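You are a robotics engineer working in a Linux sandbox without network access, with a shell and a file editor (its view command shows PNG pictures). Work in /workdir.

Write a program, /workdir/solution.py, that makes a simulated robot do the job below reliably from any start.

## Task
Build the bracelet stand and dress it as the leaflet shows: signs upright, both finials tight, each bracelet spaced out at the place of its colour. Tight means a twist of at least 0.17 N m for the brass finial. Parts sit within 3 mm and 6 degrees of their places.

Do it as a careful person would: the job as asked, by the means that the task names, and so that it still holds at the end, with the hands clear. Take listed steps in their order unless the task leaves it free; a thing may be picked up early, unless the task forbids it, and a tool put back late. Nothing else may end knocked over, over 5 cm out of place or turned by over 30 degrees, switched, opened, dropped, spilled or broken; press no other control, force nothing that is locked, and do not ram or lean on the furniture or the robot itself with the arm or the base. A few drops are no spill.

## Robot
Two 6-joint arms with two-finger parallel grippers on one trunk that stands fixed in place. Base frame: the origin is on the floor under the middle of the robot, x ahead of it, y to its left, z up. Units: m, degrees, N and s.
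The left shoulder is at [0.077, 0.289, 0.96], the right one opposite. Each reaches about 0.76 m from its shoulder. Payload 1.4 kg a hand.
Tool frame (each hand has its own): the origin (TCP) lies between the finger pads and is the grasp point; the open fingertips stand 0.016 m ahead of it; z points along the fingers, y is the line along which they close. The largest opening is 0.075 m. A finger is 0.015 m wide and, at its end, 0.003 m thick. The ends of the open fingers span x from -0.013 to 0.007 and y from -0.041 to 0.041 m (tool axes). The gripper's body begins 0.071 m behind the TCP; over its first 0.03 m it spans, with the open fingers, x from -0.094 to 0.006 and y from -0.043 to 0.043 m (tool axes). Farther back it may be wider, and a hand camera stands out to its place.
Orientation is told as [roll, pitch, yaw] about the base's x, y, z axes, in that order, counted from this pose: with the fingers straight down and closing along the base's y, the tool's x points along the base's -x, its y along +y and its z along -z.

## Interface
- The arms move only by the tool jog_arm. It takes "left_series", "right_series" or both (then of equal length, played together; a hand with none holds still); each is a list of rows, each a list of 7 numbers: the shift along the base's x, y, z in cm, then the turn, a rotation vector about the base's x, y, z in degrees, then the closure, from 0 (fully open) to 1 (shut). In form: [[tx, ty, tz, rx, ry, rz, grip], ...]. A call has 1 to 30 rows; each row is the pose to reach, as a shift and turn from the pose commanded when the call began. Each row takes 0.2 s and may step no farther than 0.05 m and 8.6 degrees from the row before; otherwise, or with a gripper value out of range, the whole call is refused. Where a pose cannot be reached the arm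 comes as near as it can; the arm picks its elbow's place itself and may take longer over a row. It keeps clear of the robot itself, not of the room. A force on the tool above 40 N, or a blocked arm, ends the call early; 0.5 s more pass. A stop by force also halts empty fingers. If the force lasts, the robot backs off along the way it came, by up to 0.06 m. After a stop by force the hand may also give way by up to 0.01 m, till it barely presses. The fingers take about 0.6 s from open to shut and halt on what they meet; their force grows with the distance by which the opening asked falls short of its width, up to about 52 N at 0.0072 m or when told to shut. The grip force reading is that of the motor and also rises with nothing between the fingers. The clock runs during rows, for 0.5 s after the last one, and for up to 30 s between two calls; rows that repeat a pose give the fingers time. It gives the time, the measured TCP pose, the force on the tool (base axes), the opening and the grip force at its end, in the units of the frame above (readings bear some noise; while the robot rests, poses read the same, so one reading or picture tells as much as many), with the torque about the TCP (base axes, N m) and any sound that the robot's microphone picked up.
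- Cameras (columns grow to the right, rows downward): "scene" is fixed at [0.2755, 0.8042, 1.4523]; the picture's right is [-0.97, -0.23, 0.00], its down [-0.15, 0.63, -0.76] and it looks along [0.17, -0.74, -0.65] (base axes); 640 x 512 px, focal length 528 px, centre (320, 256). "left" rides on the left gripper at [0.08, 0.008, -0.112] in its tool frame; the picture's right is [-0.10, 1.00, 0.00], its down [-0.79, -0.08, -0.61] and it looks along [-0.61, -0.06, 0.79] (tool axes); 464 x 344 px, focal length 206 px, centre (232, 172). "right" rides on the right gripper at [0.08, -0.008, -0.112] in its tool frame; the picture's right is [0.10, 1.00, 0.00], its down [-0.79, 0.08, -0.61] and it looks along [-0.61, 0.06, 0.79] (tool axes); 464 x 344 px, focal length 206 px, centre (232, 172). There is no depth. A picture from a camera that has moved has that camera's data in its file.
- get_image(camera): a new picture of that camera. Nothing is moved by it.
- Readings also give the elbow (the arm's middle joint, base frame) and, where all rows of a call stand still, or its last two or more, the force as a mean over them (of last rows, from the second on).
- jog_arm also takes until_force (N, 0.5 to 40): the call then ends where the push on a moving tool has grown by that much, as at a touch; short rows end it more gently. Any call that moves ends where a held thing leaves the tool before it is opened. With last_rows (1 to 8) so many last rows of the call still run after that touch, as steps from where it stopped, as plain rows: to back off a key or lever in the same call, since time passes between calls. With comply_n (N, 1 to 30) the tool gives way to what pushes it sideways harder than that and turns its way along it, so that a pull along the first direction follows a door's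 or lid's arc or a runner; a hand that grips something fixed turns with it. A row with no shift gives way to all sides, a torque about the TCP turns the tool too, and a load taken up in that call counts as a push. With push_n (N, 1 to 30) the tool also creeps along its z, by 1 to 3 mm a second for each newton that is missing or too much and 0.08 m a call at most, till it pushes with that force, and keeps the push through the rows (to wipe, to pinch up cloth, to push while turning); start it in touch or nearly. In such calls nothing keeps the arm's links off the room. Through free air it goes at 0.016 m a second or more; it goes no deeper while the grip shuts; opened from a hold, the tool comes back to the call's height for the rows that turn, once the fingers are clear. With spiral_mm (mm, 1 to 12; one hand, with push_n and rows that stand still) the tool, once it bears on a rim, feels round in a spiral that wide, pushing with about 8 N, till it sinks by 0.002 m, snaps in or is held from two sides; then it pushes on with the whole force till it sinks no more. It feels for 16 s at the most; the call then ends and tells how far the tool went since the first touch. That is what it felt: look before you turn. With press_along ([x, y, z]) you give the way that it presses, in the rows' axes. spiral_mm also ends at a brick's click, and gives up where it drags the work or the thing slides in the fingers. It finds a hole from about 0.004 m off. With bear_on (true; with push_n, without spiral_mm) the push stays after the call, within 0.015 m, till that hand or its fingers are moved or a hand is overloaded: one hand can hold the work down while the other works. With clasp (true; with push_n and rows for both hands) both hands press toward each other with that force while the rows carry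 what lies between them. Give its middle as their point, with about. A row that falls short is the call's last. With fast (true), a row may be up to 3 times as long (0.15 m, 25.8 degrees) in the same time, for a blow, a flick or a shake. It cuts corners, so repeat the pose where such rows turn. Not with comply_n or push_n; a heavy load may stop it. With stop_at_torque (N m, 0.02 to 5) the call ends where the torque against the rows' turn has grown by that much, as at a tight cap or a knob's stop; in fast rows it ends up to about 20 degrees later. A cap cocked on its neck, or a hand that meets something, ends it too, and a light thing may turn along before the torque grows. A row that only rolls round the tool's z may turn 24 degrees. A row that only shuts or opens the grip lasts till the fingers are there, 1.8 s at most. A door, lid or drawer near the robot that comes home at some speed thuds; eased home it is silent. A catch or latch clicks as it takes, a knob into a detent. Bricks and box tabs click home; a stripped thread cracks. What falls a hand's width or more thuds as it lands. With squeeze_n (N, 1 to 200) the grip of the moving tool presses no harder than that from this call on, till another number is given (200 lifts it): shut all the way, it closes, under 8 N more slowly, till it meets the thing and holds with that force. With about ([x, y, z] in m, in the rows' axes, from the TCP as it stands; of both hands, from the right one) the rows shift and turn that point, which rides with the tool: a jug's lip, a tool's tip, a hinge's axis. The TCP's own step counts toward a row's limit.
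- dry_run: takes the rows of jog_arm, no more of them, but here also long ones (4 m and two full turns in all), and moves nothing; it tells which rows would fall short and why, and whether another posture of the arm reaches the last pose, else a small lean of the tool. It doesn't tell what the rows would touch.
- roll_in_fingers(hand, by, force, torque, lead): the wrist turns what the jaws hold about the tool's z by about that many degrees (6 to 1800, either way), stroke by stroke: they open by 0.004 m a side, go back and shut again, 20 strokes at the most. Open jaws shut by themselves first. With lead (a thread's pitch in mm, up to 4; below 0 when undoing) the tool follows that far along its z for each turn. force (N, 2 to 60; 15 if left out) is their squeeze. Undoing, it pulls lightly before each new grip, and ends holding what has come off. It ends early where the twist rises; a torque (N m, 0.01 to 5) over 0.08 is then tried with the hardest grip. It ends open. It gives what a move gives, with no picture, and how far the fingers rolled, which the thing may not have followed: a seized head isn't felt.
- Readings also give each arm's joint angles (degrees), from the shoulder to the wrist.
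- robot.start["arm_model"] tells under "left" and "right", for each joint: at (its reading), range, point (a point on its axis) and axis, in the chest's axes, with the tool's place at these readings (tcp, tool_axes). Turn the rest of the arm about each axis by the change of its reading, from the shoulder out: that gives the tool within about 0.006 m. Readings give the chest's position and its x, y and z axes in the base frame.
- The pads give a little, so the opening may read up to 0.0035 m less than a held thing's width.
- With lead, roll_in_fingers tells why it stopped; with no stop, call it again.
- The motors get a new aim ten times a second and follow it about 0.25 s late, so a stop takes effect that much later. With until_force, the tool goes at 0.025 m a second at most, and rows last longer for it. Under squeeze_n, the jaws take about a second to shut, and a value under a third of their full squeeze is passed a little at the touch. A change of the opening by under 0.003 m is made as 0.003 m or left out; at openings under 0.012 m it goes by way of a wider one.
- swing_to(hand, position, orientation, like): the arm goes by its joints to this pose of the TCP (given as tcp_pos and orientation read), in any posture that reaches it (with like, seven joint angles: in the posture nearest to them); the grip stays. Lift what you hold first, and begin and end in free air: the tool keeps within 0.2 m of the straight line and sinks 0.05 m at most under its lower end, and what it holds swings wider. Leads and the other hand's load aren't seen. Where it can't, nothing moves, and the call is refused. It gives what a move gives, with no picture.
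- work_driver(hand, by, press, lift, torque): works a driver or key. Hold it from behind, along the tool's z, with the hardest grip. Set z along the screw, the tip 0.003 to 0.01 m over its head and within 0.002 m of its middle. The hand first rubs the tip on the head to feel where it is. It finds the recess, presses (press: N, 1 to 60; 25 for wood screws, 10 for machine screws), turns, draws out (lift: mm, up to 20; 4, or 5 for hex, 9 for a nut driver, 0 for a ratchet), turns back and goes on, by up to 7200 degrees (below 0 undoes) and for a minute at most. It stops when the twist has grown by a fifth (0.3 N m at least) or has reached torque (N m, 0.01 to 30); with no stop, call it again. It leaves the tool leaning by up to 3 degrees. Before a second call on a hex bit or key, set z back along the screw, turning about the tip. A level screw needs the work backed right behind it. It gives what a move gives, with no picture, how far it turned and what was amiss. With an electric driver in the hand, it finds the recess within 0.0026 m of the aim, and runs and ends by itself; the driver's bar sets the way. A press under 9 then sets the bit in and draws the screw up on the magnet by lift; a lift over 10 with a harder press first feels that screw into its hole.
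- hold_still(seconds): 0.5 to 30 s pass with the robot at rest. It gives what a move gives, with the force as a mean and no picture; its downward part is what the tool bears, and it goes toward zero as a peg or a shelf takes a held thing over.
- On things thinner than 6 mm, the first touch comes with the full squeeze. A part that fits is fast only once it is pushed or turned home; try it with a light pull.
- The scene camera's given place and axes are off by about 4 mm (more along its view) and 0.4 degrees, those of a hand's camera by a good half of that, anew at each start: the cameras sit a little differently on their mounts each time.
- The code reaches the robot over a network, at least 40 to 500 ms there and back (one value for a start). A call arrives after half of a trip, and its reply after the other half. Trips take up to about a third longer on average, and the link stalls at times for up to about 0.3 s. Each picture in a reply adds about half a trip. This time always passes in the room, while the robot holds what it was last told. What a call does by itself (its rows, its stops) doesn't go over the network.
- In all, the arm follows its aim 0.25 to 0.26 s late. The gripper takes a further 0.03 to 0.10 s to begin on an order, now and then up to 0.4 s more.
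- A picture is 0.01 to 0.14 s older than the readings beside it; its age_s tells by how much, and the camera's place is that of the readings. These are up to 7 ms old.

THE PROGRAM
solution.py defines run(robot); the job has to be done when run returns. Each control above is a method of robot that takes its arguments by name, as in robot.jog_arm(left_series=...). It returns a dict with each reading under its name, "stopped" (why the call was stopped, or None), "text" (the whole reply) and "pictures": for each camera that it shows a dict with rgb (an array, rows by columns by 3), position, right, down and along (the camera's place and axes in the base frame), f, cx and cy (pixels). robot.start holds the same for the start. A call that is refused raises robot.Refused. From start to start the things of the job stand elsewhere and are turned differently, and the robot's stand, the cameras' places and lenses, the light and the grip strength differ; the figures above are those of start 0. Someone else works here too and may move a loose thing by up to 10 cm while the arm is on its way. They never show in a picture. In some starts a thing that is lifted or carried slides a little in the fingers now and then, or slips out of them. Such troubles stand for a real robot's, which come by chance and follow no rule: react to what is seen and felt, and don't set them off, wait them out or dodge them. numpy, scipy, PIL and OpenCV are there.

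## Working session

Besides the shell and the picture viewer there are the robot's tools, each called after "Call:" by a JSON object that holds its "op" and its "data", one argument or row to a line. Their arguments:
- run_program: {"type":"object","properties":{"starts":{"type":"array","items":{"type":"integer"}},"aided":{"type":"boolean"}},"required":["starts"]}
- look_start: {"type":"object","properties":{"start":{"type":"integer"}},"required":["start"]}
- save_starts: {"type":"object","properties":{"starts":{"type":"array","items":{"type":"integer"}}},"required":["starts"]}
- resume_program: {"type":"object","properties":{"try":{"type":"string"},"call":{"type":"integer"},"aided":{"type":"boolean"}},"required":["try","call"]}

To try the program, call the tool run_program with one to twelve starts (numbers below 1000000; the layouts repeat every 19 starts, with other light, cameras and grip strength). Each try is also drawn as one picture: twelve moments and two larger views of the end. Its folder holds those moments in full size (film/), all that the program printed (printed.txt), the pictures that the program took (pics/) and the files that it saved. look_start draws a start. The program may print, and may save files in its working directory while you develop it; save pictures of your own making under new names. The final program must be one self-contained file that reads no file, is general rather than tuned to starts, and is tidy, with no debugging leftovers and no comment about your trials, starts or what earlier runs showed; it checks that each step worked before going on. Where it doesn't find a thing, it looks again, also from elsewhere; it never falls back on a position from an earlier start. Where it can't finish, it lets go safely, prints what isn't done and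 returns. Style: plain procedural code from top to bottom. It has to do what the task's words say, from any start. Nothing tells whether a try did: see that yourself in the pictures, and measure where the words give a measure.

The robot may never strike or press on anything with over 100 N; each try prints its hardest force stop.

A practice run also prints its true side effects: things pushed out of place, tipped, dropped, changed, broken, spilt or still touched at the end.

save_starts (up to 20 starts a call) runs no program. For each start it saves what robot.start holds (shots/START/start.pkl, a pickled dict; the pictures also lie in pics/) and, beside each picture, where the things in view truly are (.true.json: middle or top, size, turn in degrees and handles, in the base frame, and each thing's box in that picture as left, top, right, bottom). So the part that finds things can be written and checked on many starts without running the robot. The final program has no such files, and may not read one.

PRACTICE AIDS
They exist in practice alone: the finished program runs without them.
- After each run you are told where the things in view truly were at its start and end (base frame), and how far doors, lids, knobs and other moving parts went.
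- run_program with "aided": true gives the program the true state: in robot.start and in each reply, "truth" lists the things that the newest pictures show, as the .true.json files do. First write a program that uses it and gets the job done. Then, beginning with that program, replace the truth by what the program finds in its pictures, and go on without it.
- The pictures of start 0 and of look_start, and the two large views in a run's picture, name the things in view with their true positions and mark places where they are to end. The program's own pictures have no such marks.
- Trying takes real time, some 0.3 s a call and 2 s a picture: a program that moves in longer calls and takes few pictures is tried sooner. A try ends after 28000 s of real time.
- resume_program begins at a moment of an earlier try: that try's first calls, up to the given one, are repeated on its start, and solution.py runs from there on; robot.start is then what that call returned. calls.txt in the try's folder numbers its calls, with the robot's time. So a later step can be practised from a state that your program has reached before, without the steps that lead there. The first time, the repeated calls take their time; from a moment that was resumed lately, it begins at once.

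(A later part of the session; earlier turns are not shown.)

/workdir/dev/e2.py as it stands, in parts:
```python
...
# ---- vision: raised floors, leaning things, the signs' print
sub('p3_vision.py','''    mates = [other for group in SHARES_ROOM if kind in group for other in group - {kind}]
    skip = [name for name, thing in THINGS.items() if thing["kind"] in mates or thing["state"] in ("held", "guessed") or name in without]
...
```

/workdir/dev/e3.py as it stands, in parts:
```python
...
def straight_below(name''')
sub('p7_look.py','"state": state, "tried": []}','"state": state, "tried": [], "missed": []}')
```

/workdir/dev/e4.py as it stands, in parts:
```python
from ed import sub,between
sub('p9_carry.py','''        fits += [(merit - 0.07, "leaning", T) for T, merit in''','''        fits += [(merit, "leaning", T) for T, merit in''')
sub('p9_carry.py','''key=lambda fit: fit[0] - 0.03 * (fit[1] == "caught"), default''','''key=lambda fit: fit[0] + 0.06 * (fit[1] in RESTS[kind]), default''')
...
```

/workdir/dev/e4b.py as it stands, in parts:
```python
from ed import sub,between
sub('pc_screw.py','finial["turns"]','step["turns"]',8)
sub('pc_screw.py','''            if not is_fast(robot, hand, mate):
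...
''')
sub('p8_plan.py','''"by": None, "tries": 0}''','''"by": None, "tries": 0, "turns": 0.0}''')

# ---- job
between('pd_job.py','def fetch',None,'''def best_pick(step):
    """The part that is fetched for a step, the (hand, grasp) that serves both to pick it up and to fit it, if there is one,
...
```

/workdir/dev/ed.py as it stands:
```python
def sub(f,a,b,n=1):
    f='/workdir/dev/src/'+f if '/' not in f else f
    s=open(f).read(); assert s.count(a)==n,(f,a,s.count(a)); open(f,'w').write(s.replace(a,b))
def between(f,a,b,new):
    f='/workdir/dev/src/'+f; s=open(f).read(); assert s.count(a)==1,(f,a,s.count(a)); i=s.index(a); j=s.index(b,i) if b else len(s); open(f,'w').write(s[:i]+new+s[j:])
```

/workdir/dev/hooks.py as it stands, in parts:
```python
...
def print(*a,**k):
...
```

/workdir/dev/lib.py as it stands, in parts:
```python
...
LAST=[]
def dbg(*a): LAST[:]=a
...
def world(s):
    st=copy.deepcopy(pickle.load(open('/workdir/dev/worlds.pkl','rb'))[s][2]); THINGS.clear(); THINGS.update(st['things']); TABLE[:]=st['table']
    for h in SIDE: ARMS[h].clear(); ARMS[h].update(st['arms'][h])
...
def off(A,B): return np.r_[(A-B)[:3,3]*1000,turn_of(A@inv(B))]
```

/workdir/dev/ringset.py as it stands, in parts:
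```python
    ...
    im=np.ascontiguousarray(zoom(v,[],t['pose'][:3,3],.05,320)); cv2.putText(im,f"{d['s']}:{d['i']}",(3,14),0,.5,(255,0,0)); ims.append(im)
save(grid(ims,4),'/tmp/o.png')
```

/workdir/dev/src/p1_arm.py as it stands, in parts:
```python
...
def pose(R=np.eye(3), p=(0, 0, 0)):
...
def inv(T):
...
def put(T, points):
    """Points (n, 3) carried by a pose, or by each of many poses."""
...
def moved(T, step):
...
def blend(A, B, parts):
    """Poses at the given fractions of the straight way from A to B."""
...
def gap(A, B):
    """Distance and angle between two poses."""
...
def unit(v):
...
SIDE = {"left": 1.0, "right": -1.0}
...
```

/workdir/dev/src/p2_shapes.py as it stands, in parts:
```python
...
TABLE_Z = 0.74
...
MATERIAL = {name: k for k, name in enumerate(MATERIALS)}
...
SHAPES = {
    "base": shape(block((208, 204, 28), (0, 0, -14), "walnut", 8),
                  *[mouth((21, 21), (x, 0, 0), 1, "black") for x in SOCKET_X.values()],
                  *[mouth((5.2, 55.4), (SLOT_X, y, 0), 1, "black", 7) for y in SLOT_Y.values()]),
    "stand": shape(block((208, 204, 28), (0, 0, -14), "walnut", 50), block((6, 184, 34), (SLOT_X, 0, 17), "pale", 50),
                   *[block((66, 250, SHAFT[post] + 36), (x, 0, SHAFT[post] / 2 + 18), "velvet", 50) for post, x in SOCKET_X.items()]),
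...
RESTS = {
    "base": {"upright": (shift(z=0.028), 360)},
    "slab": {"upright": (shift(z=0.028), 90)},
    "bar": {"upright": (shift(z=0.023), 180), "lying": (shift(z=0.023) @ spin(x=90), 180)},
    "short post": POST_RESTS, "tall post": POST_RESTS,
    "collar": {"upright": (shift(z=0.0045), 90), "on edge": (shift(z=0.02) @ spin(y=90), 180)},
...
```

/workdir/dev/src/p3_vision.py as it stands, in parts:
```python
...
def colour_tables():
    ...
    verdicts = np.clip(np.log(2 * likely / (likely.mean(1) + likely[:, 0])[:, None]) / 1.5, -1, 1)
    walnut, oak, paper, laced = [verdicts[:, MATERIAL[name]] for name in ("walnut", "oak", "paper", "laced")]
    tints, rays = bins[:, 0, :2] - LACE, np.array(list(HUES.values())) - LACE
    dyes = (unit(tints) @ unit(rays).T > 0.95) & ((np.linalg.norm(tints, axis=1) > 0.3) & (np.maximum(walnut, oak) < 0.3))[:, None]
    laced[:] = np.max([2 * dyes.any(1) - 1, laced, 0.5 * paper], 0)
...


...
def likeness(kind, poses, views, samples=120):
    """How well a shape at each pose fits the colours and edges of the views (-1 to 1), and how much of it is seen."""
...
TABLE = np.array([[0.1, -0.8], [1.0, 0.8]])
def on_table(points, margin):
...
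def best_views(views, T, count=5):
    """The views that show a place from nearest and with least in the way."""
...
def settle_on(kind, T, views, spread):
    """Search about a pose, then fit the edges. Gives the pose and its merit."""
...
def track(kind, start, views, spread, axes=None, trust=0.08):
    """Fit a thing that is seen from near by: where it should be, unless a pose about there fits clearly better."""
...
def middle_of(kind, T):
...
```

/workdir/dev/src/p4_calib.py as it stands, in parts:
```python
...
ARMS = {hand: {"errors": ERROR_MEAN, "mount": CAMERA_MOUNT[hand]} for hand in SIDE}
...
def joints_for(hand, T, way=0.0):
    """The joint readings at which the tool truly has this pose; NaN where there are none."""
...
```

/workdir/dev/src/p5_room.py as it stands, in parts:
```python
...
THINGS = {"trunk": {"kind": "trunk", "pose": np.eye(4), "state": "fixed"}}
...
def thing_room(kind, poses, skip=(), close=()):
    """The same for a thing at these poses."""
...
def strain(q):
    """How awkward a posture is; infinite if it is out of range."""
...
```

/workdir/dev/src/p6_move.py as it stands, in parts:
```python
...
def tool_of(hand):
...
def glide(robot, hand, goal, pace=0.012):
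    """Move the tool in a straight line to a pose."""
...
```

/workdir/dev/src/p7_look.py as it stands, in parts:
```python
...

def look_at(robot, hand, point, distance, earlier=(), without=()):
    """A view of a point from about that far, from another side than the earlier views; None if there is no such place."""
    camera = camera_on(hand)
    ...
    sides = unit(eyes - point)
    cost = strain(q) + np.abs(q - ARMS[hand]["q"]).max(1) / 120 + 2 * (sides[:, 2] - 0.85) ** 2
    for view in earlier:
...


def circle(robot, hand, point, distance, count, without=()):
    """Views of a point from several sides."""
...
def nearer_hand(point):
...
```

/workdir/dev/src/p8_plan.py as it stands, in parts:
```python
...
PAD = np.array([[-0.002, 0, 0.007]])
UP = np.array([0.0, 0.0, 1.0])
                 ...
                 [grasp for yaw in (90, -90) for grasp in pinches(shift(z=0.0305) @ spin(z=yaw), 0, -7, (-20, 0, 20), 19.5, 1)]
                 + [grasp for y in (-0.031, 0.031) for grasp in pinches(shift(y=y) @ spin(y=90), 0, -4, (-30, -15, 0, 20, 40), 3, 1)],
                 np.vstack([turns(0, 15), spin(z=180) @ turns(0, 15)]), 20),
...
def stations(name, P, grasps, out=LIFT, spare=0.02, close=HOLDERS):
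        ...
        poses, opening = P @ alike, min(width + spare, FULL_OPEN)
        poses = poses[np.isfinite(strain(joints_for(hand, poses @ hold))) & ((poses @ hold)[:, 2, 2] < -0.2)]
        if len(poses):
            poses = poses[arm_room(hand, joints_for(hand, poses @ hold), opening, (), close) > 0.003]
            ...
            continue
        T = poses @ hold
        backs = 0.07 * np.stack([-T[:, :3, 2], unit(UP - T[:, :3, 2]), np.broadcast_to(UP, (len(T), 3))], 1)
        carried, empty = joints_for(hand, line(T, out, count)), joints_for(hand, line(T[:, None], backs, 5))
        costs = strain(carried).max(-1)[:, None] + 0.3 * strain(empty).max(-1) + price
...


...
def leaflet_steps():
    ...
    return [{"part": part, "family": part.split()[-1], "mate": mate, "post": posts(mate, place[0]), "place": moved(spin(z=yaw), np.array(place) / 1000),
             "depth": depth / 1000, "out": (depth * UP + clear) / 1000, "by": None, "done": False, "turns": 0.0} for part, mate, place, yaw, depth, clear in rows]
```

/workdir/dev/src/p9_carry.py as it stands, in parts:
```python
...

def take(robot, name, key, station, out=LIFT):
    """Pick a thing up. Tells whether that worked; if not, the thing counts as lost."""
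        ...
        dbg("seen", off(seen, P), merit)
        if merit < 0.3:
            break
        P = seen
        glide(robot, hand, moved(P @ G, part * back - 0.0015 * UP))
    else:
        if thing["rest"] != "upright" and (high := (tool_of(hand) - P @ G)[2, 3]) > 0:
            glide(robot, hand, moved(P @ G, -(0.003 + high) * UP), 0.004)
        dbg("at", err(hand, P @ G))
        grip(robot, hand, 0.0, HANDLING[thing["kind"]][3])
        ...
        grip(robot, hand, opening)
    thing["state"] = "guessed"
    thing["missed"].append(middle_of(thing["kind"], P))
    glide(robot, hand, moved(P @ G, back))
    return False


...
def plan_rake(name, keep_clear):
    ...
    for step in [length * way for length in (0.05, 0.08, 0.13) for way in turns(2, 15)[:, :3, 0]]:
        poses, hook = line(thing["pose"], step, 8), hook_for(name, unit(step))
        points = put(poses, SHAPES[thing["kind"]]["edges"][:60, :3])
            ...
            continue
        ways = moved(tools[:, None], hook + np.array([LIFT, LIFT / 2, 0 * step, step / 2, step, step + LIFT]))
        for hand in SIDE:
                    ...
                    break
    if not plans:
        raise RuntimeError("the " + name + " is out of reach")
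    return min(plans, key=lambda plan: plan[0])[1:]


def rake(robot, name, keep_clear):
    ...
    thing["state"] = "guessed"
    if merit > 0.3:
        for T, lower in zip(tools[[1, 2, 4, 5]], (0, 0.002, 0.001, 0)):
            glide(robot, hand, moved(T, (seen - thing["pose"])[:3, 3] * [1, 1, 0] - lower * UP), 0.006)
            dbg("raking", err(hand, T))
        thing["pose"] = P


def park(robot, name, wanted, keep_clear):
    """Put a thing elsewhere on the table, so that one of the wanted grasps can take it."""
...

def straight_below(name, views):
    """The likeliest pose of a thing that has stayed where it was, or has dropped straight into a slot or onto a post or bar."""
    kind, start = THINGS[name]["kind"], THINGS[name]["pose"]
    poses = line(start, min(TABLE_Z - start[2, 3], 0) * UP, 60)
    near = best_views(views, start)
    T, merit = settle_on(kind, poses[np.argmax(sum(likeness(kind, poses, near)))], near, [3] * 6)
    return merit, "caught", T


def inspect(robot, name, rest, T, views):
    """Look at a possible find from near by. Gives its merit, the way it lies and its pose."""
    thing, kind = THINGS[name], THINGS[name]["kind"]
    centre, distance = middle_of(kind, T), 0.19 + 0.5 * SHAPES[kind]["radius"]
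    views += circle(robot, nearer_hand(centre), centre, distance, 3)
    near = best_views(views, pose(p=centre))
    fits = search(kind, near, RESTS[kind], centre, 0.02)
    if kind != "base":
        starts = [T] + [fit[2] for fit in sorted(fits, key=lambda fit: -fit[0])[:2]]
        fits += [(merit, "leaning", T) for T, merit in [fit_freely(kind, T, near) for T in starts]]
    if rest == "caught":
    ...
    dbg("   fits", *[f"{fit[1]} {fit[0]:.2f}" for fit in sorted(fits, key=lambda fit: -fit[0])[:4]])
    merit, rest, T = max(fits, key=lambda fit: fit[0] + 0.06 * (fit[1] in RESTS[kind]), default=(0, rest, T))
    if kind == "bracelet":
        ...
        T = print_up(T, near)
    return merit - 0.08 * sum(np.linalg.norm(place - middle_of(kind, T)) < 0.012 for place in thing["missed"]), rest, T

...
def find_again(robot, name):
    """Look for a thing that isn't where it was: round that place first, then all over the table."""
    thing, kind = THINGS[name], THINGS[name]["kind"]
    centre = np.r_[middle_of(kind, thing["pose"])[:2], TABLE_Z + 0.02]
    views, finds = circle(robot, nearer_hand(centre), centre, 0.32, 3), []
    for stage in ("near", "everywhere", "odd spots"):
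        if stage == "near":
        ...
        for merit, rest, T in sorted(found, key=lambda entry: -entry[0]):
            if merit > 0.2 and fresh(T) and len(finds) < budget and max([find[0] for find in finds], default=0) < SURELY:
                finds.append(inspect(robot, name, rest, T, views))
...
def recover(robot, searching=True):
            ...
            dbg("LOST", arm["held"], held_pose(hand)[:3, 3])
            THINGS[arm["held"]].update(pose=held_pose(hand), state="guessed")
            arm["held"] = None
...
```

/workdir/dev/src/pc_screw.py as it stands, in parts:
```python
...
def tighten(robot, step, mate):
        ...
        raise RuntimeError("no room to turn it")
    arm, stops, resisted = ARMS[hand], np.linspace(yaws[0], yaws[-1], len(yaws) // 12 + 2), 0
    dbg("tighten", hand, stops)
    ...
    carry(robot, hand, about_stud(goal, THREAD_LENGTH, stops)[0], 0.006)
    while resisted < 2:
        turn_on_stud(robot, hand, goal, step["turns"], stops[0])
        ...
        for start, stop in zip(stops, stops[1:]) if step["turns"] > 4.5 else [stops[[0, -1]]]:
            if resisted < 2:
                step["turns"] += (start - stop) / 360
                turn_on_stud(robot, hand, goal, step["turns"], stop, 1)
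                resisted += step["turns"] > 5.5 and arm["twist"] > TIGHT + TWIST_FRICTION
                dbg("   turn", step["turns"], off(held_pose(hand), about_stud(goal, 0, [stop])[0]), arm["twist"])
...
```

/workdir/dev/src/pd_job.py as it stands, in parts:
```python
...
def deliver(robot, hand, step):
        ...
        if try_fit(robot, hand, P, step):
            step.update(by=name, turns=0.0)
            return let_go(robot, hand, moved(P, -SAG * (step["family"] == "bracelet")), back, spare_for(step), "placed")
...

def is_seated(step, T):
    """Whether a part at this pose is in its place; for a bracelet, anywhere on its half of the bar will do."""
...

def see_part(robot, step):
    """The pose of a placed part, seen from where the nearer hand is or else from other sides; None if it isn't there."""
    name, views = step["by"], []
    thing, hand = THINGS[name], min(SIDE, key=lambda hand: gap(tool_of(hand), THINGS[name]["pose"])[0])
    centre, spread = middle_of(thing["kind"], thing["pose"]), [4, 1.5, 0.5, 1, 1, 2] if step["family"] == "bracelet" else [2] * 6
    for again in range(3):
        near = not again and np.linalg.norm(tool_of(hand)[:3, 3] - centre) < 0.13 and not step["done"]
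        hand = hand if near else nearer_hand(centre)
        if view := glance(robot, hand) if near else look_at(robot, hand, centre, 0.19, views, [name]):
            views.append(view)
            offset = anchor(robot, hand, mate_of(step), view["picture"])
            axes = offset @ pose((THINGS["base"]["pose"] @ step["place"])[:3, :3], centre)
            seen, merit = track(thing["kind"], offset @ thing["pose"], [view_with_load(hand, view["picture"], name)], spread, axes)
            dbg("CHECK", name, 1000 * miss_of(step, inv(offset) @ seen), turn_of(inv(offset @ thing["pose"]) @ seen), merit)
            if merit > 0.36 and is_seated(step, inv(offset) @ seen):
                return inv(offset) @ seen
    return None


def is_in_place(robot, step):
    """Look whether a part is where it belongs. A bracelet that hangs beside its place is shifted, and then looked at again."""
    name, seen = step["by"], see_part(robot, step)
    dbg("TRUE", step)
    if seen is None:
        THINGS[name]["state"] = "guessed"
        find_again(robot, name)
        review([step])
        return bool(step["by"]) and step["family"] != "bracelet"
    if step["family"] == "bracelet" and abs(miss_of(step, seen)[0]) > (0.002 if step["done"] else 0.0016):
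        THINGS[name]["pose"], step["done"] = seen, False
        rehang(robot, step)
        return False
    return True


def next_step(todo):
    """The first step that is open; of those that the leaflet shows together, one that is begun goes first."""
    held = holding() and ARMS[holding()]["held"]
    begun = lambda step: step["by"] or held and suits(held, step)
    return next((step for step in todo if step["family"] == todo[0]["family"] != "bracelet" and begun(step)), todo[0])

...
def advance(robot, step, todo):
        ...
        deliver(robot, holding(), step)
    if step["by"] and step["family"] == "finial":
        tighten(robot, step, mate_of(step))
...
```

```bash
cd /workdir/dev; export OMP_NUM_THREADS=1 OPENBLAS_NUM_THREADS=1; python - <<'E'
from ed import *
sub('p3_vision.py','''    walnut, oak, paper, laced = [verdicts[:, MATERIAL[name]] for name in ("walnut", "oak", "paper", "laced")]''',
'''    paper, laced = verdicts[:, MATERIAL["paper"]], verdicts[:, MATERIAL["laced"]]
    plain = verdicts[:, [MATERIAL[name] for name in ("walnut", "oak", "velvet")]].max(1)''')
sub('p3_vision.py','(np.maximum(walnut, oak) < 0.3)','(plain < 0.3)')
E
python t4.py | grep "white\|beside"; python ringev.py "[5,1,.5,1,1,7]" 2>&1 | grep -v "Warn\|ret =\|print(\|arrmean" | cut -c1-140 | grep -v "^("; ls *.py
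```

```text
white 1976 {'table': -0.29, 'walnut': -0.61, 'oak': -0.53, 'brass': -0.66, 'velvet': -0.89, 'grey': -0.29, 'pale': -0.14, 'paper': -0.69, 'black': -0.64, 'red': -0.94, 'laced': 0.05}
beside 2027 {'table': -0.8, 'walnut': -0.88, 'oak': -0.89, 'brass': -0.9, 'velvet': 0.36, 'grey': 0.04, 'pale': -0.75, 'paper': -0.85, 'black': 0.11, 'red': -0.94, 'laced': -0.29}
side -1 17 16 y err -0.22 sd 1.20 outward 0.36 max 3.3 yaw err -1.0 sd 3.1 max 7.6 merit [0.38 0.4  0.52]
side -0.6 26 23 y err 0.12 sd 0.91 outward 0.33 max 1.9 yaw err -0.3 sd 2.3 max 8.3 merit [0.3  0.38 0.52]
side -0.3 16 12 y err 0.21 sd 0.78 outward 0.33 max 1.6 yaw err -0.2 sd 1.3 max 2.4 merit [0.28 0.41 0.49]
side 0.3 145 102 y err 0.21 sd 0.91 outward 0.13 max 2.9 yaw err -0.1 sd 1.8 max 9.3 merit [0.27 0.41 0.52]
side 0.6 51 33 y err 0.17 sd 0.61 outward 0.25 max 1.2 yaw err -0.5 sd 2.5 max 9.8 merit [0.33 0.38 0.51]
side 0.8 27 16 y err -0.20 sd 2.53 outward -1.73 max 5.2 yaw err -1.1 sd 4.0 max 11.5 merit [0.27 0.36 0.46]
blue 25 0 y err nan sd nan outward nan max 0.0 yaw err nan sd nan max 0.0 merit [0.4  0.41 0.49]
yellow 31 31 y err 0.06 sd 0.68 outward -0.06 max 1.7 yaw err -0.2 sd 1.8 max 7.0 merit [0.45 0.5  0.57]
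orange 19 19 y err 0.64 sd 0.74 outward 0.64 max 1.9 yaw err -0.2 sd 1.6 max 3.8 merit [0.42 0.47 0.52]
purple 18 18 y err -0.16 sd 0.90 outward 0.16 max 1.8 yaw err -0.3 sd 1.7 max 3.4 merit [0.4  0.43 0.53]
white 30 5 y err 0.42 sd 1.09 outward -0.42 max 2.3 yaw err -0.4 sd 1.6 max 2.2 merit [0.27 0.3  0.42]
green 14 14 y err 0.42 sd 0.86 outward 0.42 max 2.0 yaw err 0.3 sd 1.4 max 3.6 merit [0.4  0.46 0.53]
teal 33 33 y err 0.08 sd 0.97 outward 0.08 max 2.4 yaw err -0.0 sd 1.8 max 8.3 merit [0.41 0.46 0.53]
red 17 17 y err 0.31 sd 0.99 outward 0.31 max 2.9 yaw err -0.1 sd 2.8 max 9.3 merit [0.42 0.48 0.57]
absent [-0.06  0.03  0.12  0.21]
an2.py
an3.py
an4.py
an5.py
an6.py
an7.py
cal1.py
cal2.py
cal3.py
cal4.py
colours.py
cont.py
dbg1.py
dbg2.py
dbg2b.py
dbg3.py
dbg4.py
dbg5.py
dbg6.py
dbg7.py
dbg8.py
det1.py
det2.py
dims.py
dr1.py
dr2.py
dr3.py
dry.py
e1.py
e2.py
e3.py
e4.py
e4b.py
e5.py
ed.py
ex1.py
ex10.py
ex11.py
ex12.py
ex13.py
ex14.py
ex15.py
ex16.py
ex17.py
ex18.py
ex19.py
ex2.py
ex20.py
ex21.py
ex4.py
ex5.py
ex6.py
ex7.py
ex8.py
ex9.py
exhead.py
exhead2.py
exhead3.py
fin1.py
fin2.py
fin3.py
fin4.py
fin5.py
fingers.py
fixw.py
fr.py
fr2.py
full.py
hold1.py
hold2.py
hooks.py
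kin.py
lay.py
lay2.py
leaf.py
leaf2.py
leaf3.py
lib.py
look1.py
look2.py
mk.py
mkworlds.py
pl1.py
pl10.py
pl11.py
pl2.py
pl3.py
pl4.py
pl5.py
pl6.py
pl7.py
pl8.py
pl9.py
rc.py
ringev.py
ringset.py
sh1.py
skip.py
slip1.py
t1.py
t2.py
t3.py
t4.py
tr.py
util.py
v1.py
x1.py
```

```bash
cd /workdir/dev; export OMP_NUM_THREADS=1 OPENBLAS_NUM_THREADS=1; python - <<'E'
from ed import *
# take
sub('p9_carry.py','''        if merit < 0.3:
            break
        P = seen
        glide(robot, hand, moved(P @ G, part * back - 0.0015 * UP))
    else:
        if thing["rest"] != "upright" and (high := (tool_of(hand) - P @ G)[2, 3]) > 0:
            glide(robot, hand, moved(P @ G, -(0.003 + high) * UP), 0.004)
''','''        if merit < 0.18 - 0.08 * misses_at(name, P):
            break
        P = seen
        glide(robot, hand, moved(P @ G, part * back - 0.0007 * UP))
    else:
        if thing["rest"] != "upright" and (high := (tool_of(hand) - P @ G)[2, 3]) > 0.0005:
            glide(robot, hand, moved(P @ G, -(0.002 + high) * UP), 0.004)
''')
sub('p9_carry.py','''def take(robot, name, key''','''def misses_at(name, T):
    """How often a thing was sought in vain at about this pose."""
    return sum(np.linalg.norm(place - middle_of(THINGS[name]["kind"], T)) < 0.012 for place in THINGS[name]["missed"])


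def give_up_place(name):
    """Count a thing as lost from where it was taken to be."""
    thing = THINGS[name]
    thing["state"] = "guessed"
    thing["missed"].append(middle_of(thing["kind"], thing["pose"]))


def take(robot, name, key''')
sub('p9_carry.py','''    thing["state"] = "guessed"
    thing["missed"].append(middle_of(thing["kind"], P))
    glide(''','''    give_up_place(name)
    glide(''')
sub('p8_plan.py','(-30, -15, 0, 20, 40), 3, 1)','(-30, -15, 0, 20, 40), 6, 1)')
sub('p8_plan.py','''        poses = poses[np.isfinite(strain(joints_for(hand, poses @ hold))) & ((poses @ hold)[:, 2, 2] < -0.2)]
''','''        T = poses @ hold
        poses = poses[np.isfinite(strain(joints_for(hand, T))) & (T[:, 2, 2] < -0.2) & on_table(put(T, PAD)[:, 0], 0.012)]
''')
# rake
sub('p9_carry.py','''    if not plans:
        raise RuntimeError("the " + name + " is out of reach")''','''    if not plans:
        give_up_place(name)
        raise RuntimeError("the " + name + " is out of reach")''')
sub('p9_carry.py','''hook + np.array([LIFT, LIFT / 2, 0 * step, step / 2, step, step + LIFT]))''','''hook + np.array([LIFT, LIFT / 2, 0 * step, pull / 2, pull, pull + LIFT]))''')
sub('p9_carry.py','''        poses, hook = line(thing["pose"], step, 8), hook_for(name, unit(step))''','''        poses, hook, pull = line(thing["pose"], step, 8), hook_for(name, unit(step)), step + 0.012 * unit(step)''')
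sub('p9_carry.py','''    if merit > 0.3:
        for T, lower in zip(tools[[1, 2, 4, 5]], (0, 0.002, 0.001, 0)):''','''    if merit > 0.18:
        for T, lower in zip(tools[[1, 2, 4, 5]], (0, 0.004, 0.005, 0)):''')
sub('p9_carry.py','''        thing["pose"] = P


def park''','''        thing.update(pose=P, rest=None)


def park''')
# finding again
between('p9_carry.py','def straight_below','def inspect','''def straight_below(name, views):
    """The likeliest pose of a thing that has dropped straight down: into a slot, or onto a post or bar."""
    kind, start = THINGS[name]["kind"], THINGS[name]["pose"]
    poses = line(start, min(TABLE_Z - put(start, SHAPES[kind]["edges"][:, :3])[:, 2].min(), 0) * UP, 60)
    near = best_views(views, start)
    T, merit = settle_on(kind, poses[np.argmax(sum(likeness(kind, poses, near)))], near, [3] * 6)
    return merit, "caught", T


def could_lie(name, rest, T):
    """Whether a thing could be at a pose: over the table and, if it leans, touching something that it isn't sunk into."""
    kind = THINGS[name]["kind"]
    room = thing_room(kind, T, [name, "tray 1", "tray 2"]) if rest == "leaning" else 0.0
    borne = room < 0.006 or thing_room(kind, T, [name]) < 0.006
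    sunk = min(room, put(T, SHAPES[kind]["edges"][:, :3])[:, 2].min() - TABLE_Z) < -0.005
    return on_table(middle_of(kind, T), -0.01) and borne and not sunk


''')
sub('p9_carry.py','''    merit, rest, T = max(fits, key=lambda fit: fit[0] + 0.06 * (fit[1] in RESTS[kind]), default=(0, rest, T))''',
'''    fits = [fit for fit in fits if could_lie(name, *fit[1:])]
    merit, rest, T = max(fits, key=lambda fit: fit[0] + 0.06 * (fit[1] in RESTS[kind]), default=(0, rest, T))''')
sub('p9_carry.py','''    return merit - 0.08 * sum(np.linalg.norm(place - middle_of(kind, T)) < 0.012 for place in thing["missed"]), rest, T''','''    return merit - 0.06 * misses_at(name, T), rest, T''')
sub('p9_carry.py','''    thing, kind = THINGS[name], THINGS[name]["kind"]
    centre, distance = middle_of(kind, T), 0.19 + 0.5 * SHAPES[kind]["radius"]
    views += circle(robot, nearer_hand(centre), centre, distance, 3)
    near = best_views(views, pose(p=centre))
''','''    kind = THINGS[name]["kind"]
    centre = middle_of(kind, T)
    views += close_views(robot, name, T, 3)
    near = best_views(views, pose(p=centre))
''')
sub('p9_carry.py','''def inspect(robot''','''def close_views(robot, name, T, count):
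    kind = THINGS[name]["kind"]
    return circle(robot, nearer_hand(middle_of(kind, T)), middle_of(kind, T), 0.19 + 0.5 * SHAPES[kind]["radius"], count)


def inspect(robot''')
sub('p9_carry.py','''    """Look for a thing that isn't where it was: round that place first, then all over the table."""
    thing, kind = THINGS[name], THINGS[name]["kind"]
    centre = np.r_[middle_of(kind, thing["pose"])[:2], TABLE_Z + 0.02]
    views, finds = circle(robot, nearer_hand(centre), centre, 0.32, 3), []
''','''    """Look for a lost thing: where it last lay, then round that place, then all over the table."""
    thing, kind = THINGS[name], THINGS[name]["kind"]
    centre, finds = np.r_[middle_of(kind, thing["pose"])[:2], TABLE_Z + 0.02], []
    if views := close_views(robot, name, thing["pose"], 3 * bool(thing["rest"])):
        T, merit = track(kind, thing["pose"], views, [3, 3, 0.7, 0.3, 0.3, 4], trust=0.02)
        dbg("stayed", name, off(T, thing["pose"]), merit)
        if merit > 0.4 - 0.15 * (gap(T, thing["pose"])[0] < 0.003) + 0.08 * max(misses_at(name, T) - 1, 0):
            return relocate(name, T, "loose")
    views += circle(robot, nearer_hand(centre), centre, 0.32, 3)
''')
sub('p9_carry.py','''            if merit > 0.2 and fresh(T) and len(finds) < budget and''','''            if merit > 0.2 and fresh(T) and on_table(middle_of(kind, T), -0.01) and len(finds) < budget and''')
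sub('p9_carry.py','''THINGS[arm["held"]].update(pose=held_pose(hand), state="guessed")''','''THINGS[arm["held"]].update(pose=held_pose(hand), rest=None, state="guessed")''')
# tighten
sub('pc_screw.py','''    arm, stops, resisted = ARMS[hand], np.linspace(yaws[0], yaws[-1], len(yaws) // 12 + 2), 0''','''    arm, stops = ARMS[hand], np.linspace(yaws[0], yaws[-1], len(yaws) // 12 + 2)''')
sub('pc_screw.py','while resisted < 2:','while step["resisted"] < 2:')
sub('pc_screw.py','if resisted < 2:','if step["resisted"] < 2:')
sub('pc_screw.py','resisted += step','step["resisted"] += step')
sub('p8_plan.py','"done": False, "turns": 0.0}','"done": False, "turns": 0.0, "resisted": 0}')
sub('pd_job.py','step.update(by=name, turns=0.0)','step.update(by=name, turns=0.0, resisted=0)')
sub('pd_job.py','''    if step["by"] and step["family"] == "finial":''','''    if step["by"] and step["family"] == "finial" and step["resisted"] < 2:''')
# ring checks
sub('p7_look.py','''def look_at(robot, hand, point, distance, earlier=(), without=()):
    """A view of a point from about that far, from another side than the earlier views; None if there is no such place."""''',
'''def look_at(robot, hand, point, distance, earlier=(), without=(), across=(0, 0, 0)):
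    """A view of a point from about that far, across a given axis and from another side than the earlier views;
    None if there is no such place."""''')
sub('p7_look.py','''2 * (sides[:, 2] - 0.85) ** 2''','''2 * (sides[:, 2] - 0.85) ** 2 + 12 * (sides @ across) ** 4''')
between('pd_job.py','def see_part','def next_step','''def see_part(robot, step):
    """The pose of a placed part, seen from where the nearer hand is or else from other sides; None if it isn't there.
    At the final check it is measured from two sides."""
    name, hung, views, fits = step["by"], step["family"] == "bracelet", [], []
    thing, hand = THINGS[name], min(SIDE, key=lambda hand: gap(tool_of(hand), THINGS[name]["pose"])[0])
    centre, place = middle_of(thing["kind"], thing["pose"]), THINGS["base"]["pose"] @ step["place"]
    spread, trust, least = ([5, 1, 0.5, 1, 1, 7], 0.0, 0.25) if hung else ([2] * 6, 0.08, 0.3)
    for again in range(3 + step["done"]):
        near = not again and np.linalg.norm(tool_of(hand)[:3, 3] - centre) < 0.13 and not step["done"]
        hand = hand if near else nearer_hand(centre)
        if view := glance(robot, hand) if near else look_at(robot, hand, centre, 0.19, views, [name], place[:3, 0] * hung):
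            views.append(view)
            offset = anchor(robot, hand, mate_of(step), view["picture"])
            seen, merit = track(thing["kind"], offset @ thing["pose"], [view_with_load(hand, view["picture"], name)],
                                spread, offset @ pose(place[:3, :3], centre), trust)
            dbg("CHECK", name, 1000 * miss_of(step, inv(offset) @ seen), skew_of(step, inv(offset) @ seen), merit)
            if merit > least and is_seated(step, inv(offset) @ seen):
                fits.append(inv(offset) @ seen)
        if len(fits) > step["done"]:
            break
    return blend(fits[0], fits[-1], [0.5])[0] if fits else None


def is_in_place(robot, step):
    """Look whether a part is where it belongs. A bracelet that hangs beside its place or askew is hung anew."""
    name, seen = step["by"], see_part(robot, step)
    dbg("TRUE", step)
    if seen is None:
        THINGS[name]["state"] = "guessed"
        find_again(robot, name)
        review([step])
        return bool(step["by"]) and step["family"] != "bracelet"
    if step["family"] == "bracelet" and (abs(miss_of(step, seen)[0]) > 0.0015 + 0.0003 * step["done"] or skew_of(step, seen) > 3.5):
        THINGS[name]["pose"], step["done"] = seen, False
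        rehang(robot, step)
        return False
    return True


''')
sub('pd_job.py','def is_seated(','''def skew_of(step, T):
    """The angle between a bracelet's axis and that of its bar."""
    return np.degrees(np.arccos(min(abs((THINGS["base"]["pose"] @ step["place"])[:3, 0] @ T[:3, 0]), 1)))


def is_seated(''')
E
cat > t5.py <<'E'
from lib import *
W=pickle.load(open('worlds.pkl','rb'))
for s in map(int,sys.argv[1:]):
    st=W[s][2]; THINGS.clear(); THINGS.update(st['things']); TABLE[:]=st['table']; [ARMS[h].update(st['arms'][h]) for h in SIDE]
    for t in THINGS.values(): t.update(tried=[],missed=[])
    rows,way=plan_slide(NEAR); print(s,LAST,rows[[0,-1]])
    im=np.full((600,1100,3),255,np.uint8); px=lambda p:np.int32(np.c_[550-800*p[:,1],700-800*p[:,0]])
    for n,t in THINGS.items():
        if n in('trunk',): continue
        for u in px(put(t['pose'],SHAPES[t['kind']]['edges'][:,:3])): cv2.circle(im,tuple(u),1,(0,0,0),-1)
        cv2.putText(im,n,tuple(px(t['pose'][None,:3,3])[0]),0,.35,(255,0,0))
    for r in list(rows[::8])+[rows[-1]]: cv2.polylines(im,[px(put(on_plan(r),np.array([[1,1,0],[1,-1,0],[-1,-1,0],[-1,1,0]])*.103))],True,(0,160,0))
    cv2.line(im,(0,int(700-800*TABLE[0,0])),(1100,int(700-800*TABLE[0,0])),(0,0,255))
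save(im,'/tmp/o.png')
E
rm -f /tmp/o.png; python t5.py 0 1 2 3 4 5 7 8 9 10 11 12 13 14 15 16 17 18 6 | grep slide | sed 's/array//g' | cut -c1-220
```

```text
0 ['slide', ([ 0.4929, -0.0243, -0.5548]), ([0.404, 0.   , 0.   ]), {'collar 1': 59}] [[ 0.4929 -0.0243 -0.5548]
1 ['slide', ([  0.4742,  -0.0285, 170.0017]), ([0.37, 0.  , 0.  ]), {'purple bracelet': 67, 'teal bracelet': 2}] [[  0.4742  -0.0285 170.0017]
2 ['slide', ([  0.4536,  -0.0318, 172.4164]), ([0.37, 0.  , 0.  ]), {'teal bracelet': 3}] [[  0.4536  -0.0318 172.4164]
3 ['slide', ([ 0.5559,  0.1214, 89.9842]), ([0.404, 0.06 , 0.   ]), {'bar 2': 46, 'tray 2': 5, 'purple bracelet': 101}] [[ 0.5559  0.1214 89.9842]
4 ['slide', ([  0.4665,   0.0483, -89.6025]), ([0.37, 0.05, 0.  ]), {'purple bracelet': 3, 'teal bracelet': 65}] [[  0.4665   0.0483 -89.6025]
5 ['slide', ([   0.4115,    0.0458, -148.0561]), ([0.37, 0.  , 0.  ]), {}] [[   0.4115    0.0458 -148.0561]
7 ['slide', ([ 0.4709, -0.036 , -2.1461]), ([ 0.37, -0.01,  0.  ]), {'purple bracelet': 26, 'teal bracelet': 45}] [[ 0.4709 -0.036  -2.1461]
8 ['slide', ([  0.4982,   0.0358, 179.8742]), ([0.37, 0.02, 0.  ]), {'bar 1': 3, 'purple bracelet': 96}] [[  0.4982   0.0358 179.8742]
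9 ['slide', ([ 0.3193,  0.0098, 66.3651]), ([0.36, 0.  , 0.  ]), {}] [[ 0.3193  0.0098 66.3651]
10 ['slide', ([ 0.4821, -0.0565, -0.4452]), ([ 0.37, -0.02,  0.  ]), {'collar 1': 3, 'teal bracelet': 38}] [[ 0.4821 -0.0565 -0.4452]
11 ['slide', ([  0.4081,   0.1054, 176.3294]), ([0.37, 0.03, 0.  ]), {'purple bracelet': 53}] [[  0.4081   0.1054 176.3294]
12 ['slide', ([  0.4456,   0.1221, -88.4035]), ([0.404, 0.   , 0.   ]), {'bar 1': 53, 'purple bracelet': 67}] [[  0.4456   0.1221 -88.4035]
13 ['slide', ([   0.3986,    0.1178, -165.5474]), ([0.37, 0.04, 0.  ]), {}] [[   0.3986    0.1178 -165.5474]
14 ['slide', ([ 0.4525, -0.0272, -2.9821]), ([ 0.4 , -0.01,  0.  ]), {}] [[ 0.4525 -0.0272 -2.9821]
15 ['slide', ([  0.3817,   0.054 , 172.6874]), ([0.37, 0.03, 0.  ]), {'teal bracelet': 2}] [[  0.3817   0.054  172.6874]
16 ['slide', ([ 0.4363,  0.0991, -1.7282]), ([0.37, 0.01, 0.  ]), {'purple bracelet': 52}] [[ 0.4363  0.0991 -1.7282]
17 ['slide', ([  0.4756,   0.0557, -76.5533]), ([0.404, 0.   , 0.   ]), {}] [[  0.4756   0.0557 -76.5533]
18 ['slide', ([ 0.393 ,  0.062 , 75.4973]), ([0.37, 0.03, 0.  ]), {'purple bracelet': 2, 'teal bracelet': 7}] [[ 0.393   0.062  75.4973]
6 ['slide', ([  0.5587,   0.0981, -92.644 ]), ([0.37, 0.05, 0.  ]), {'bar 2': 23, 'rack': 1, 'tray 1': 2, 'tray 2': 39, 'purple bracelet': 112}] [[  0.5587   0.0981 -92.644 ]
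```

```bash
cd /workdir/dev; ls; wc -l src/*.py; cat build.sh; cat skip.py; cat full.py; cat hooks.py
```

```text
an2.py
an3.py
an4.py
an5.py
an6.py
an7.py
build.sh
cal1.py
cal2.py
cal3.py
cal4.py
colours.py
cont.py
dbg1.py
dbg2.py
dbg2b.py
dbg3.py
dbg4.py
dbg5.py
dbg6.py
dbg7.py
dbg8.py
det1.py
det2.py
dims.py
dr1.py
dr2.py
dr3.py
dry.py
e1.py
e2.py
e3.py
e4.py
e4b.py
e5.py
ed.py
ex1.py
ex10.py
ex11.py
ex12.py
ex13.py
ex14.py
ex15.py
ex16.py
ex17.py
ex18.py
ex19.py
ex2.py
ex20.py
ex21.py
ex4.py
ex5.py
ex6.py
ex7.py
ex8.py
ex9.py
exhead.py
exhead2.py
exhead3.py
fin1.py
fin2.py
fin3.py
fin4.py
fin5.py
fingers.py
fixw.py
fr.py
fr2.py
full.py
hold1.py
hold2.py
hooks.py
ids.pkl
kin.py
lay.py
lay2.py
leaf.py
leaf2.py
leaf3.py
lib.py
look1.py
look2.py
mk.py
mkworlds.py
pl1.py
pl10.py
pl11.py
pl2.py
pl3.py
pl4.py
pl5.py
pl6.py
pl7.py
pl8.py
pl9.py
rc.py
ringev.py
ringset.py
sh1.py
skip.py
slip1.py
src
t1.py
t2.py
t3.py
t4.py
t5.py
tr.py
util.py
v1.py
worlds.pkl
x1.py
     5 src/p0_head.py
   154 src/p1_arm.py
   187 src/p2_shapes.py
   456 src/p3_vision.py
   139 src/p4_calib.py
   116 src/p5_room.py
   117 src/p6_move.py
   225 src/p7_look.py
   201 src/p8_plan.py
   332 src/p9_carry.py
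   169 src/pa_base.py
   143 src/pb_fit.py
    93 src/pc_screw.py
   251 src/pd_job.py
  2588 total
#!/bin/bash
# usage: build.sh [dev main file] [state pickle]  -> solution.py
cd /workdir
if [ -n "$1" ]; then
  echo "import os,sys; PRE=('numpy' in sys.modules,os.environ.get('OPENBLAS_NUM_THREADS'),os.environ.get('OMP_NUM_THREADS')); os.environ['OPENBLAS_NUM_THREADS']=os.environ['OMP_NUM_THREADS']='1'" > solution.py
  cat dev/src/p*.py dev/hooks.py dev/$1 >> solution.py
else cat dev/src/p*.py > solution.py; fi
python -m py_compile solution.py && wc -l solution.py
_run=run
def run(robot):
    global look_round
    robot=spy(robot)
    def look_round(robot):
        s=skip_look(robot)
        if CHANCE: inject(CHANCE,s+SEED)
    try: _run(robot)
    except Exception: print(traceback.format_exc(limit=-4)); print('END crash')
    print('END calls',len(LOG['calls']),'cpu',round(_time.process_time())); dump()
CHANCE,SEED=0,0
_run=run
def run(robot):
    robot=spy(robot)
    try: _run(robot)
    except Exception: print(traceback.format_exc(limit=-4)); print("END crash")
    print('END calls',len(LOG['calls']),'cpu',round(_time.process_time())); dump()

# ---- dev hooks
import pickle,time as _time,traceback
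np.set_printoptions(precision=2,suppress=True,linewidth=200)
LOG={'shots':[],'calls':[],'marks':[]}; TRUTH={}
def spy(robot):
    class Spy:
        Refused=robot.Refused; start=robot.start
        def get_image(self,camera):
            r=robot.get_image(camera=camera); p=dict(r['pictures'][camera]); p['cam']=camera; del p['rgb']
            if camera in ARMS:
                a=ARMS[camera]; p.update(w=a['width'],way=np.copy(a['way']),held=a.get('held'),hold=a.get('hold'),things={n:dict(t) for n,t in THINGS.items()},arm={k:a[k] for k in('errors','mount','cast') if k in a})
            p['truth']=r.get('truth'); p['call']=len(LOG['calls']); TRUTH['now']=r.get('truth'); [TRUTH.update(base=pose(rot([0,0,t['yaw']+90]),t['centre'][:2]+[.768])) for t in r.get('truth') or [] if 'base' in t['name']]; LOG['shots'].append(p); LOG['calls'].append(('pic',camera)); return r
        def __getattr__(self,n):
            def f(**k):
                r=getattr(robot,n)(**k); LOG['calls'].append((n,{a:b for a,b in k.items() if 'series' not in a},{a:b for a,b in r.items() if a not in('pictures','truth')},k.get('left_series',k.get('right_series')),{h:np.copy(ARMS[h].get('aim')) for h in SIDE})); TRUTH['reply']=r; return r
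            return f
    return Spy()
def dump():
    pickle.dump(LOG,open('log.pkl','wb'))
def begin(robot):
    for arm in ARMS.values(): arm.update(grip=0.0,held=None)
    note(robot.start)
    for hand in SIDE: swing(robot,hand,posture(hand,*SURVEY[0]))
def err(hand,T):
    D=tool_of(hand); return np.r_[(D-T)[:3,3]*1000,turn_of(D@inv(T))]
import copy; cv2.setNumThreads(1)
def state():
    return copy.deepcopy({'things':THINGS,'table':TABLE,'arms':ARMS})
def mark(name):
    LOG['marks'].append((name,len(LOG['calls']),state()))
def restore(st,robot):
    THINGS.clear(); THINGS.update(st['things']); TABLE[:]=st['table']
    for h in SIDE: ARMS[h].clear(); ARMS[h].update(st['arms'][h])
    for t in THINGS.values(): t.setdefault('tried',[]); t.setdefault('missed',[])
    note(robot.start) if 'left_tcp_pos' in robot.start else None

def resume(robot,s=None,file=None):
    st=pickle.load(open(file,'rb')) if file else pickle.load(open('/workdir/dev/worlds.pkl','rb'))[s][2]
    restore(st,robot)
def wrench(hand):
    r=TRUTH['reply']; return np.r_[r[hand+'_wrist_force'],r[hand+'_torque']]
def off(A,B): return np.r_[(A-B)[:3,3]*1000,turn_of(A@inv(B))]
def fmt(x):
    if isinstance(x,np.ndarray): return '['+' '.join(('%.1f' if np.abs(x).max(initial=0)>1 or x.size>3 else '%.3f')%v for v in x.ravel())+']'
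    return '%.4g'%x if isinstance(x,(float,np.floating)) else str(x)
def true_miss(step):
    ts=TRUTH.get('now') or []
    B=TRUTH.get('base')
    if not ts or B is None: return
    key={'bar':'velvet'}.get(step['family'],step['family']); want=step['place'][:3,3]-SAG*(key=='bracelet')+UP*({'short post':.063,'tall post':.106}.get(step['part'],0))
    c=[(put(inv(B),[t['centre']])[0]-want,t) for t in ts if key in t['name']]
    if c:
        d,t=min(c,key=lambda e:np.linalg.norm(e[0])); print('  TRUE',step['part'],fmt(d*1000),'yaw %.0f tilt %s'%(wrap(t['yaw']-yaw_of(B),90),t['tilt']))
def dbg(*a):
    if a[0]=='TRUE': true_miss(a[1])
    elif a[0]=='FOUND': true_found(a[1])
    elif a[0]=='MARK': LOG['marks'].append((a[1],len(LOG['calls']),state(),copy.deepcopy(a[2:]))); print('@',len(LOG['marks'])-1,a[1],'call',len(LOG['calls']),'shot',len(LOG['shots']),'cpu',round(_time.process_time()),flush=True)
    else: print(' ',*map(fmt,a))
def tr(robot,h,*keys):
    for t in robot.get_image(camera=h).get('truth') or []:
        if any(k in t['name'] for k in keys) and np.hypot(*(np.array(t['centre'])-THINGS['base']['pose'][:3,3])[:2])<.17: print('   T',t['name'],t['centre'],t['yaw'],t['tilt'])
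def flatten():
    for n,t in THINGS.items():
        if t['kind'] in('collar','finial') and t['state']=='loose': t['pose'][2,3]=TABLE_Z+RESTS[t['kind']]['upright'][0][2,3]
def from_mark(robot):
    st=pickle.load(open('/tmp/mark.pkl','rb')); restore(st[2],robot); return st[3] if len(st)>3 else None

def true_found(name):
    t=THINGS[name]; m=middle_of(t['kind'],t['pose']); key={'bar':'velvet'}.get(t['kind'],t['kind'].split()[-1]); B=TRUTH.get('base')
    W=THINGS['base']['pose']@inv(B) if B is not None and name!='base' else np.eye(4)
    c=[(put(W,[x['centre']])[0]-m,x) for x in TRUTH.get('now') or [] if key in x['name']]
    o='  FOUND %s %s %s axes x %s z %s'%(name,t['rest'],fmt(m),fmt(t['pose'][:3,0]),fmt(t['pose'][:3,2]))
    if c: d,x=min(c,key=lambda e:np.linalg.norm(e[0])); o+=' TRUE off %s yaw %s tilt %s'%(fmt(d*1000),x['yaw'],x['tilt'])
    print(o,flush=True)
def skip_look(robot):
    """state after look_round for starts 0-18, recognised by the arms' first readings"""
    ids=pickle.load(open('/workdir/dev/ids.pkl','rb')); me=np.r_[robot.start['left_tcp_pos'],robot.start['right_tcp_pos']]
    s=min(ids,key=lambda s:np.abs(ids[s]-me).max()); assert np.abs(ids[s]-me).max()<.002
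    begin(robot); now={h:{k:ARMS[h][k] for k in('q','way','width','aim','grip','held','twist')} for h in SIDE}
    st=copy.deepcopy(pickle.load(open('/workdir/dev/worlds.pkl','rb'))[s][2]); THINGS.clear(); THINGS.update(st['things']); TABLE[:]=st['table']
    for h in SIDE: ARMS[h].update(st['arms'][h]); ARMS[h].update(now[h])
    for t in THINGS.values():
        t.update(tried=[],missed=[])
        if t['kind'] in HANDLING: set_down(t)
    return s
def inject(chance,seed,most=1):
    """drop what is carried, now and then"""
    global travel
    plain,rng,count=travel,np.random.default_rng(seed),{}
    def travel(robot,hand,goal):
        global follow
        name=ARMS[hand]['held']
        if not name or np.abs(goal-ARMS[hand]['q']).max()<10 or count.get(name,0)>=most or rng.random()>chance: return plain(robot,hand,goal)
        count[name]=count.get(name,0)+1; real=follow
        follow=lambda robot,hand,postures: real(robot,hand,postures[:max(2,int(len(postures)*rng.uniform(.1,.95)))])
        try: plain(robot,hand,goal)
        finally: follow=real
        grip(robot,hand,ARMS[hand]['width']+.01); grip(robot,hand,0.); raise RuntimeError('INJECTED drop of '+name)
_say=print
def print(*a,**k):
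    with open('dbg.txt','a') as f: _say(*a,file=f)
    if str(a[0]).startswith(('END','Not done','The stand')): _say(*a)
```

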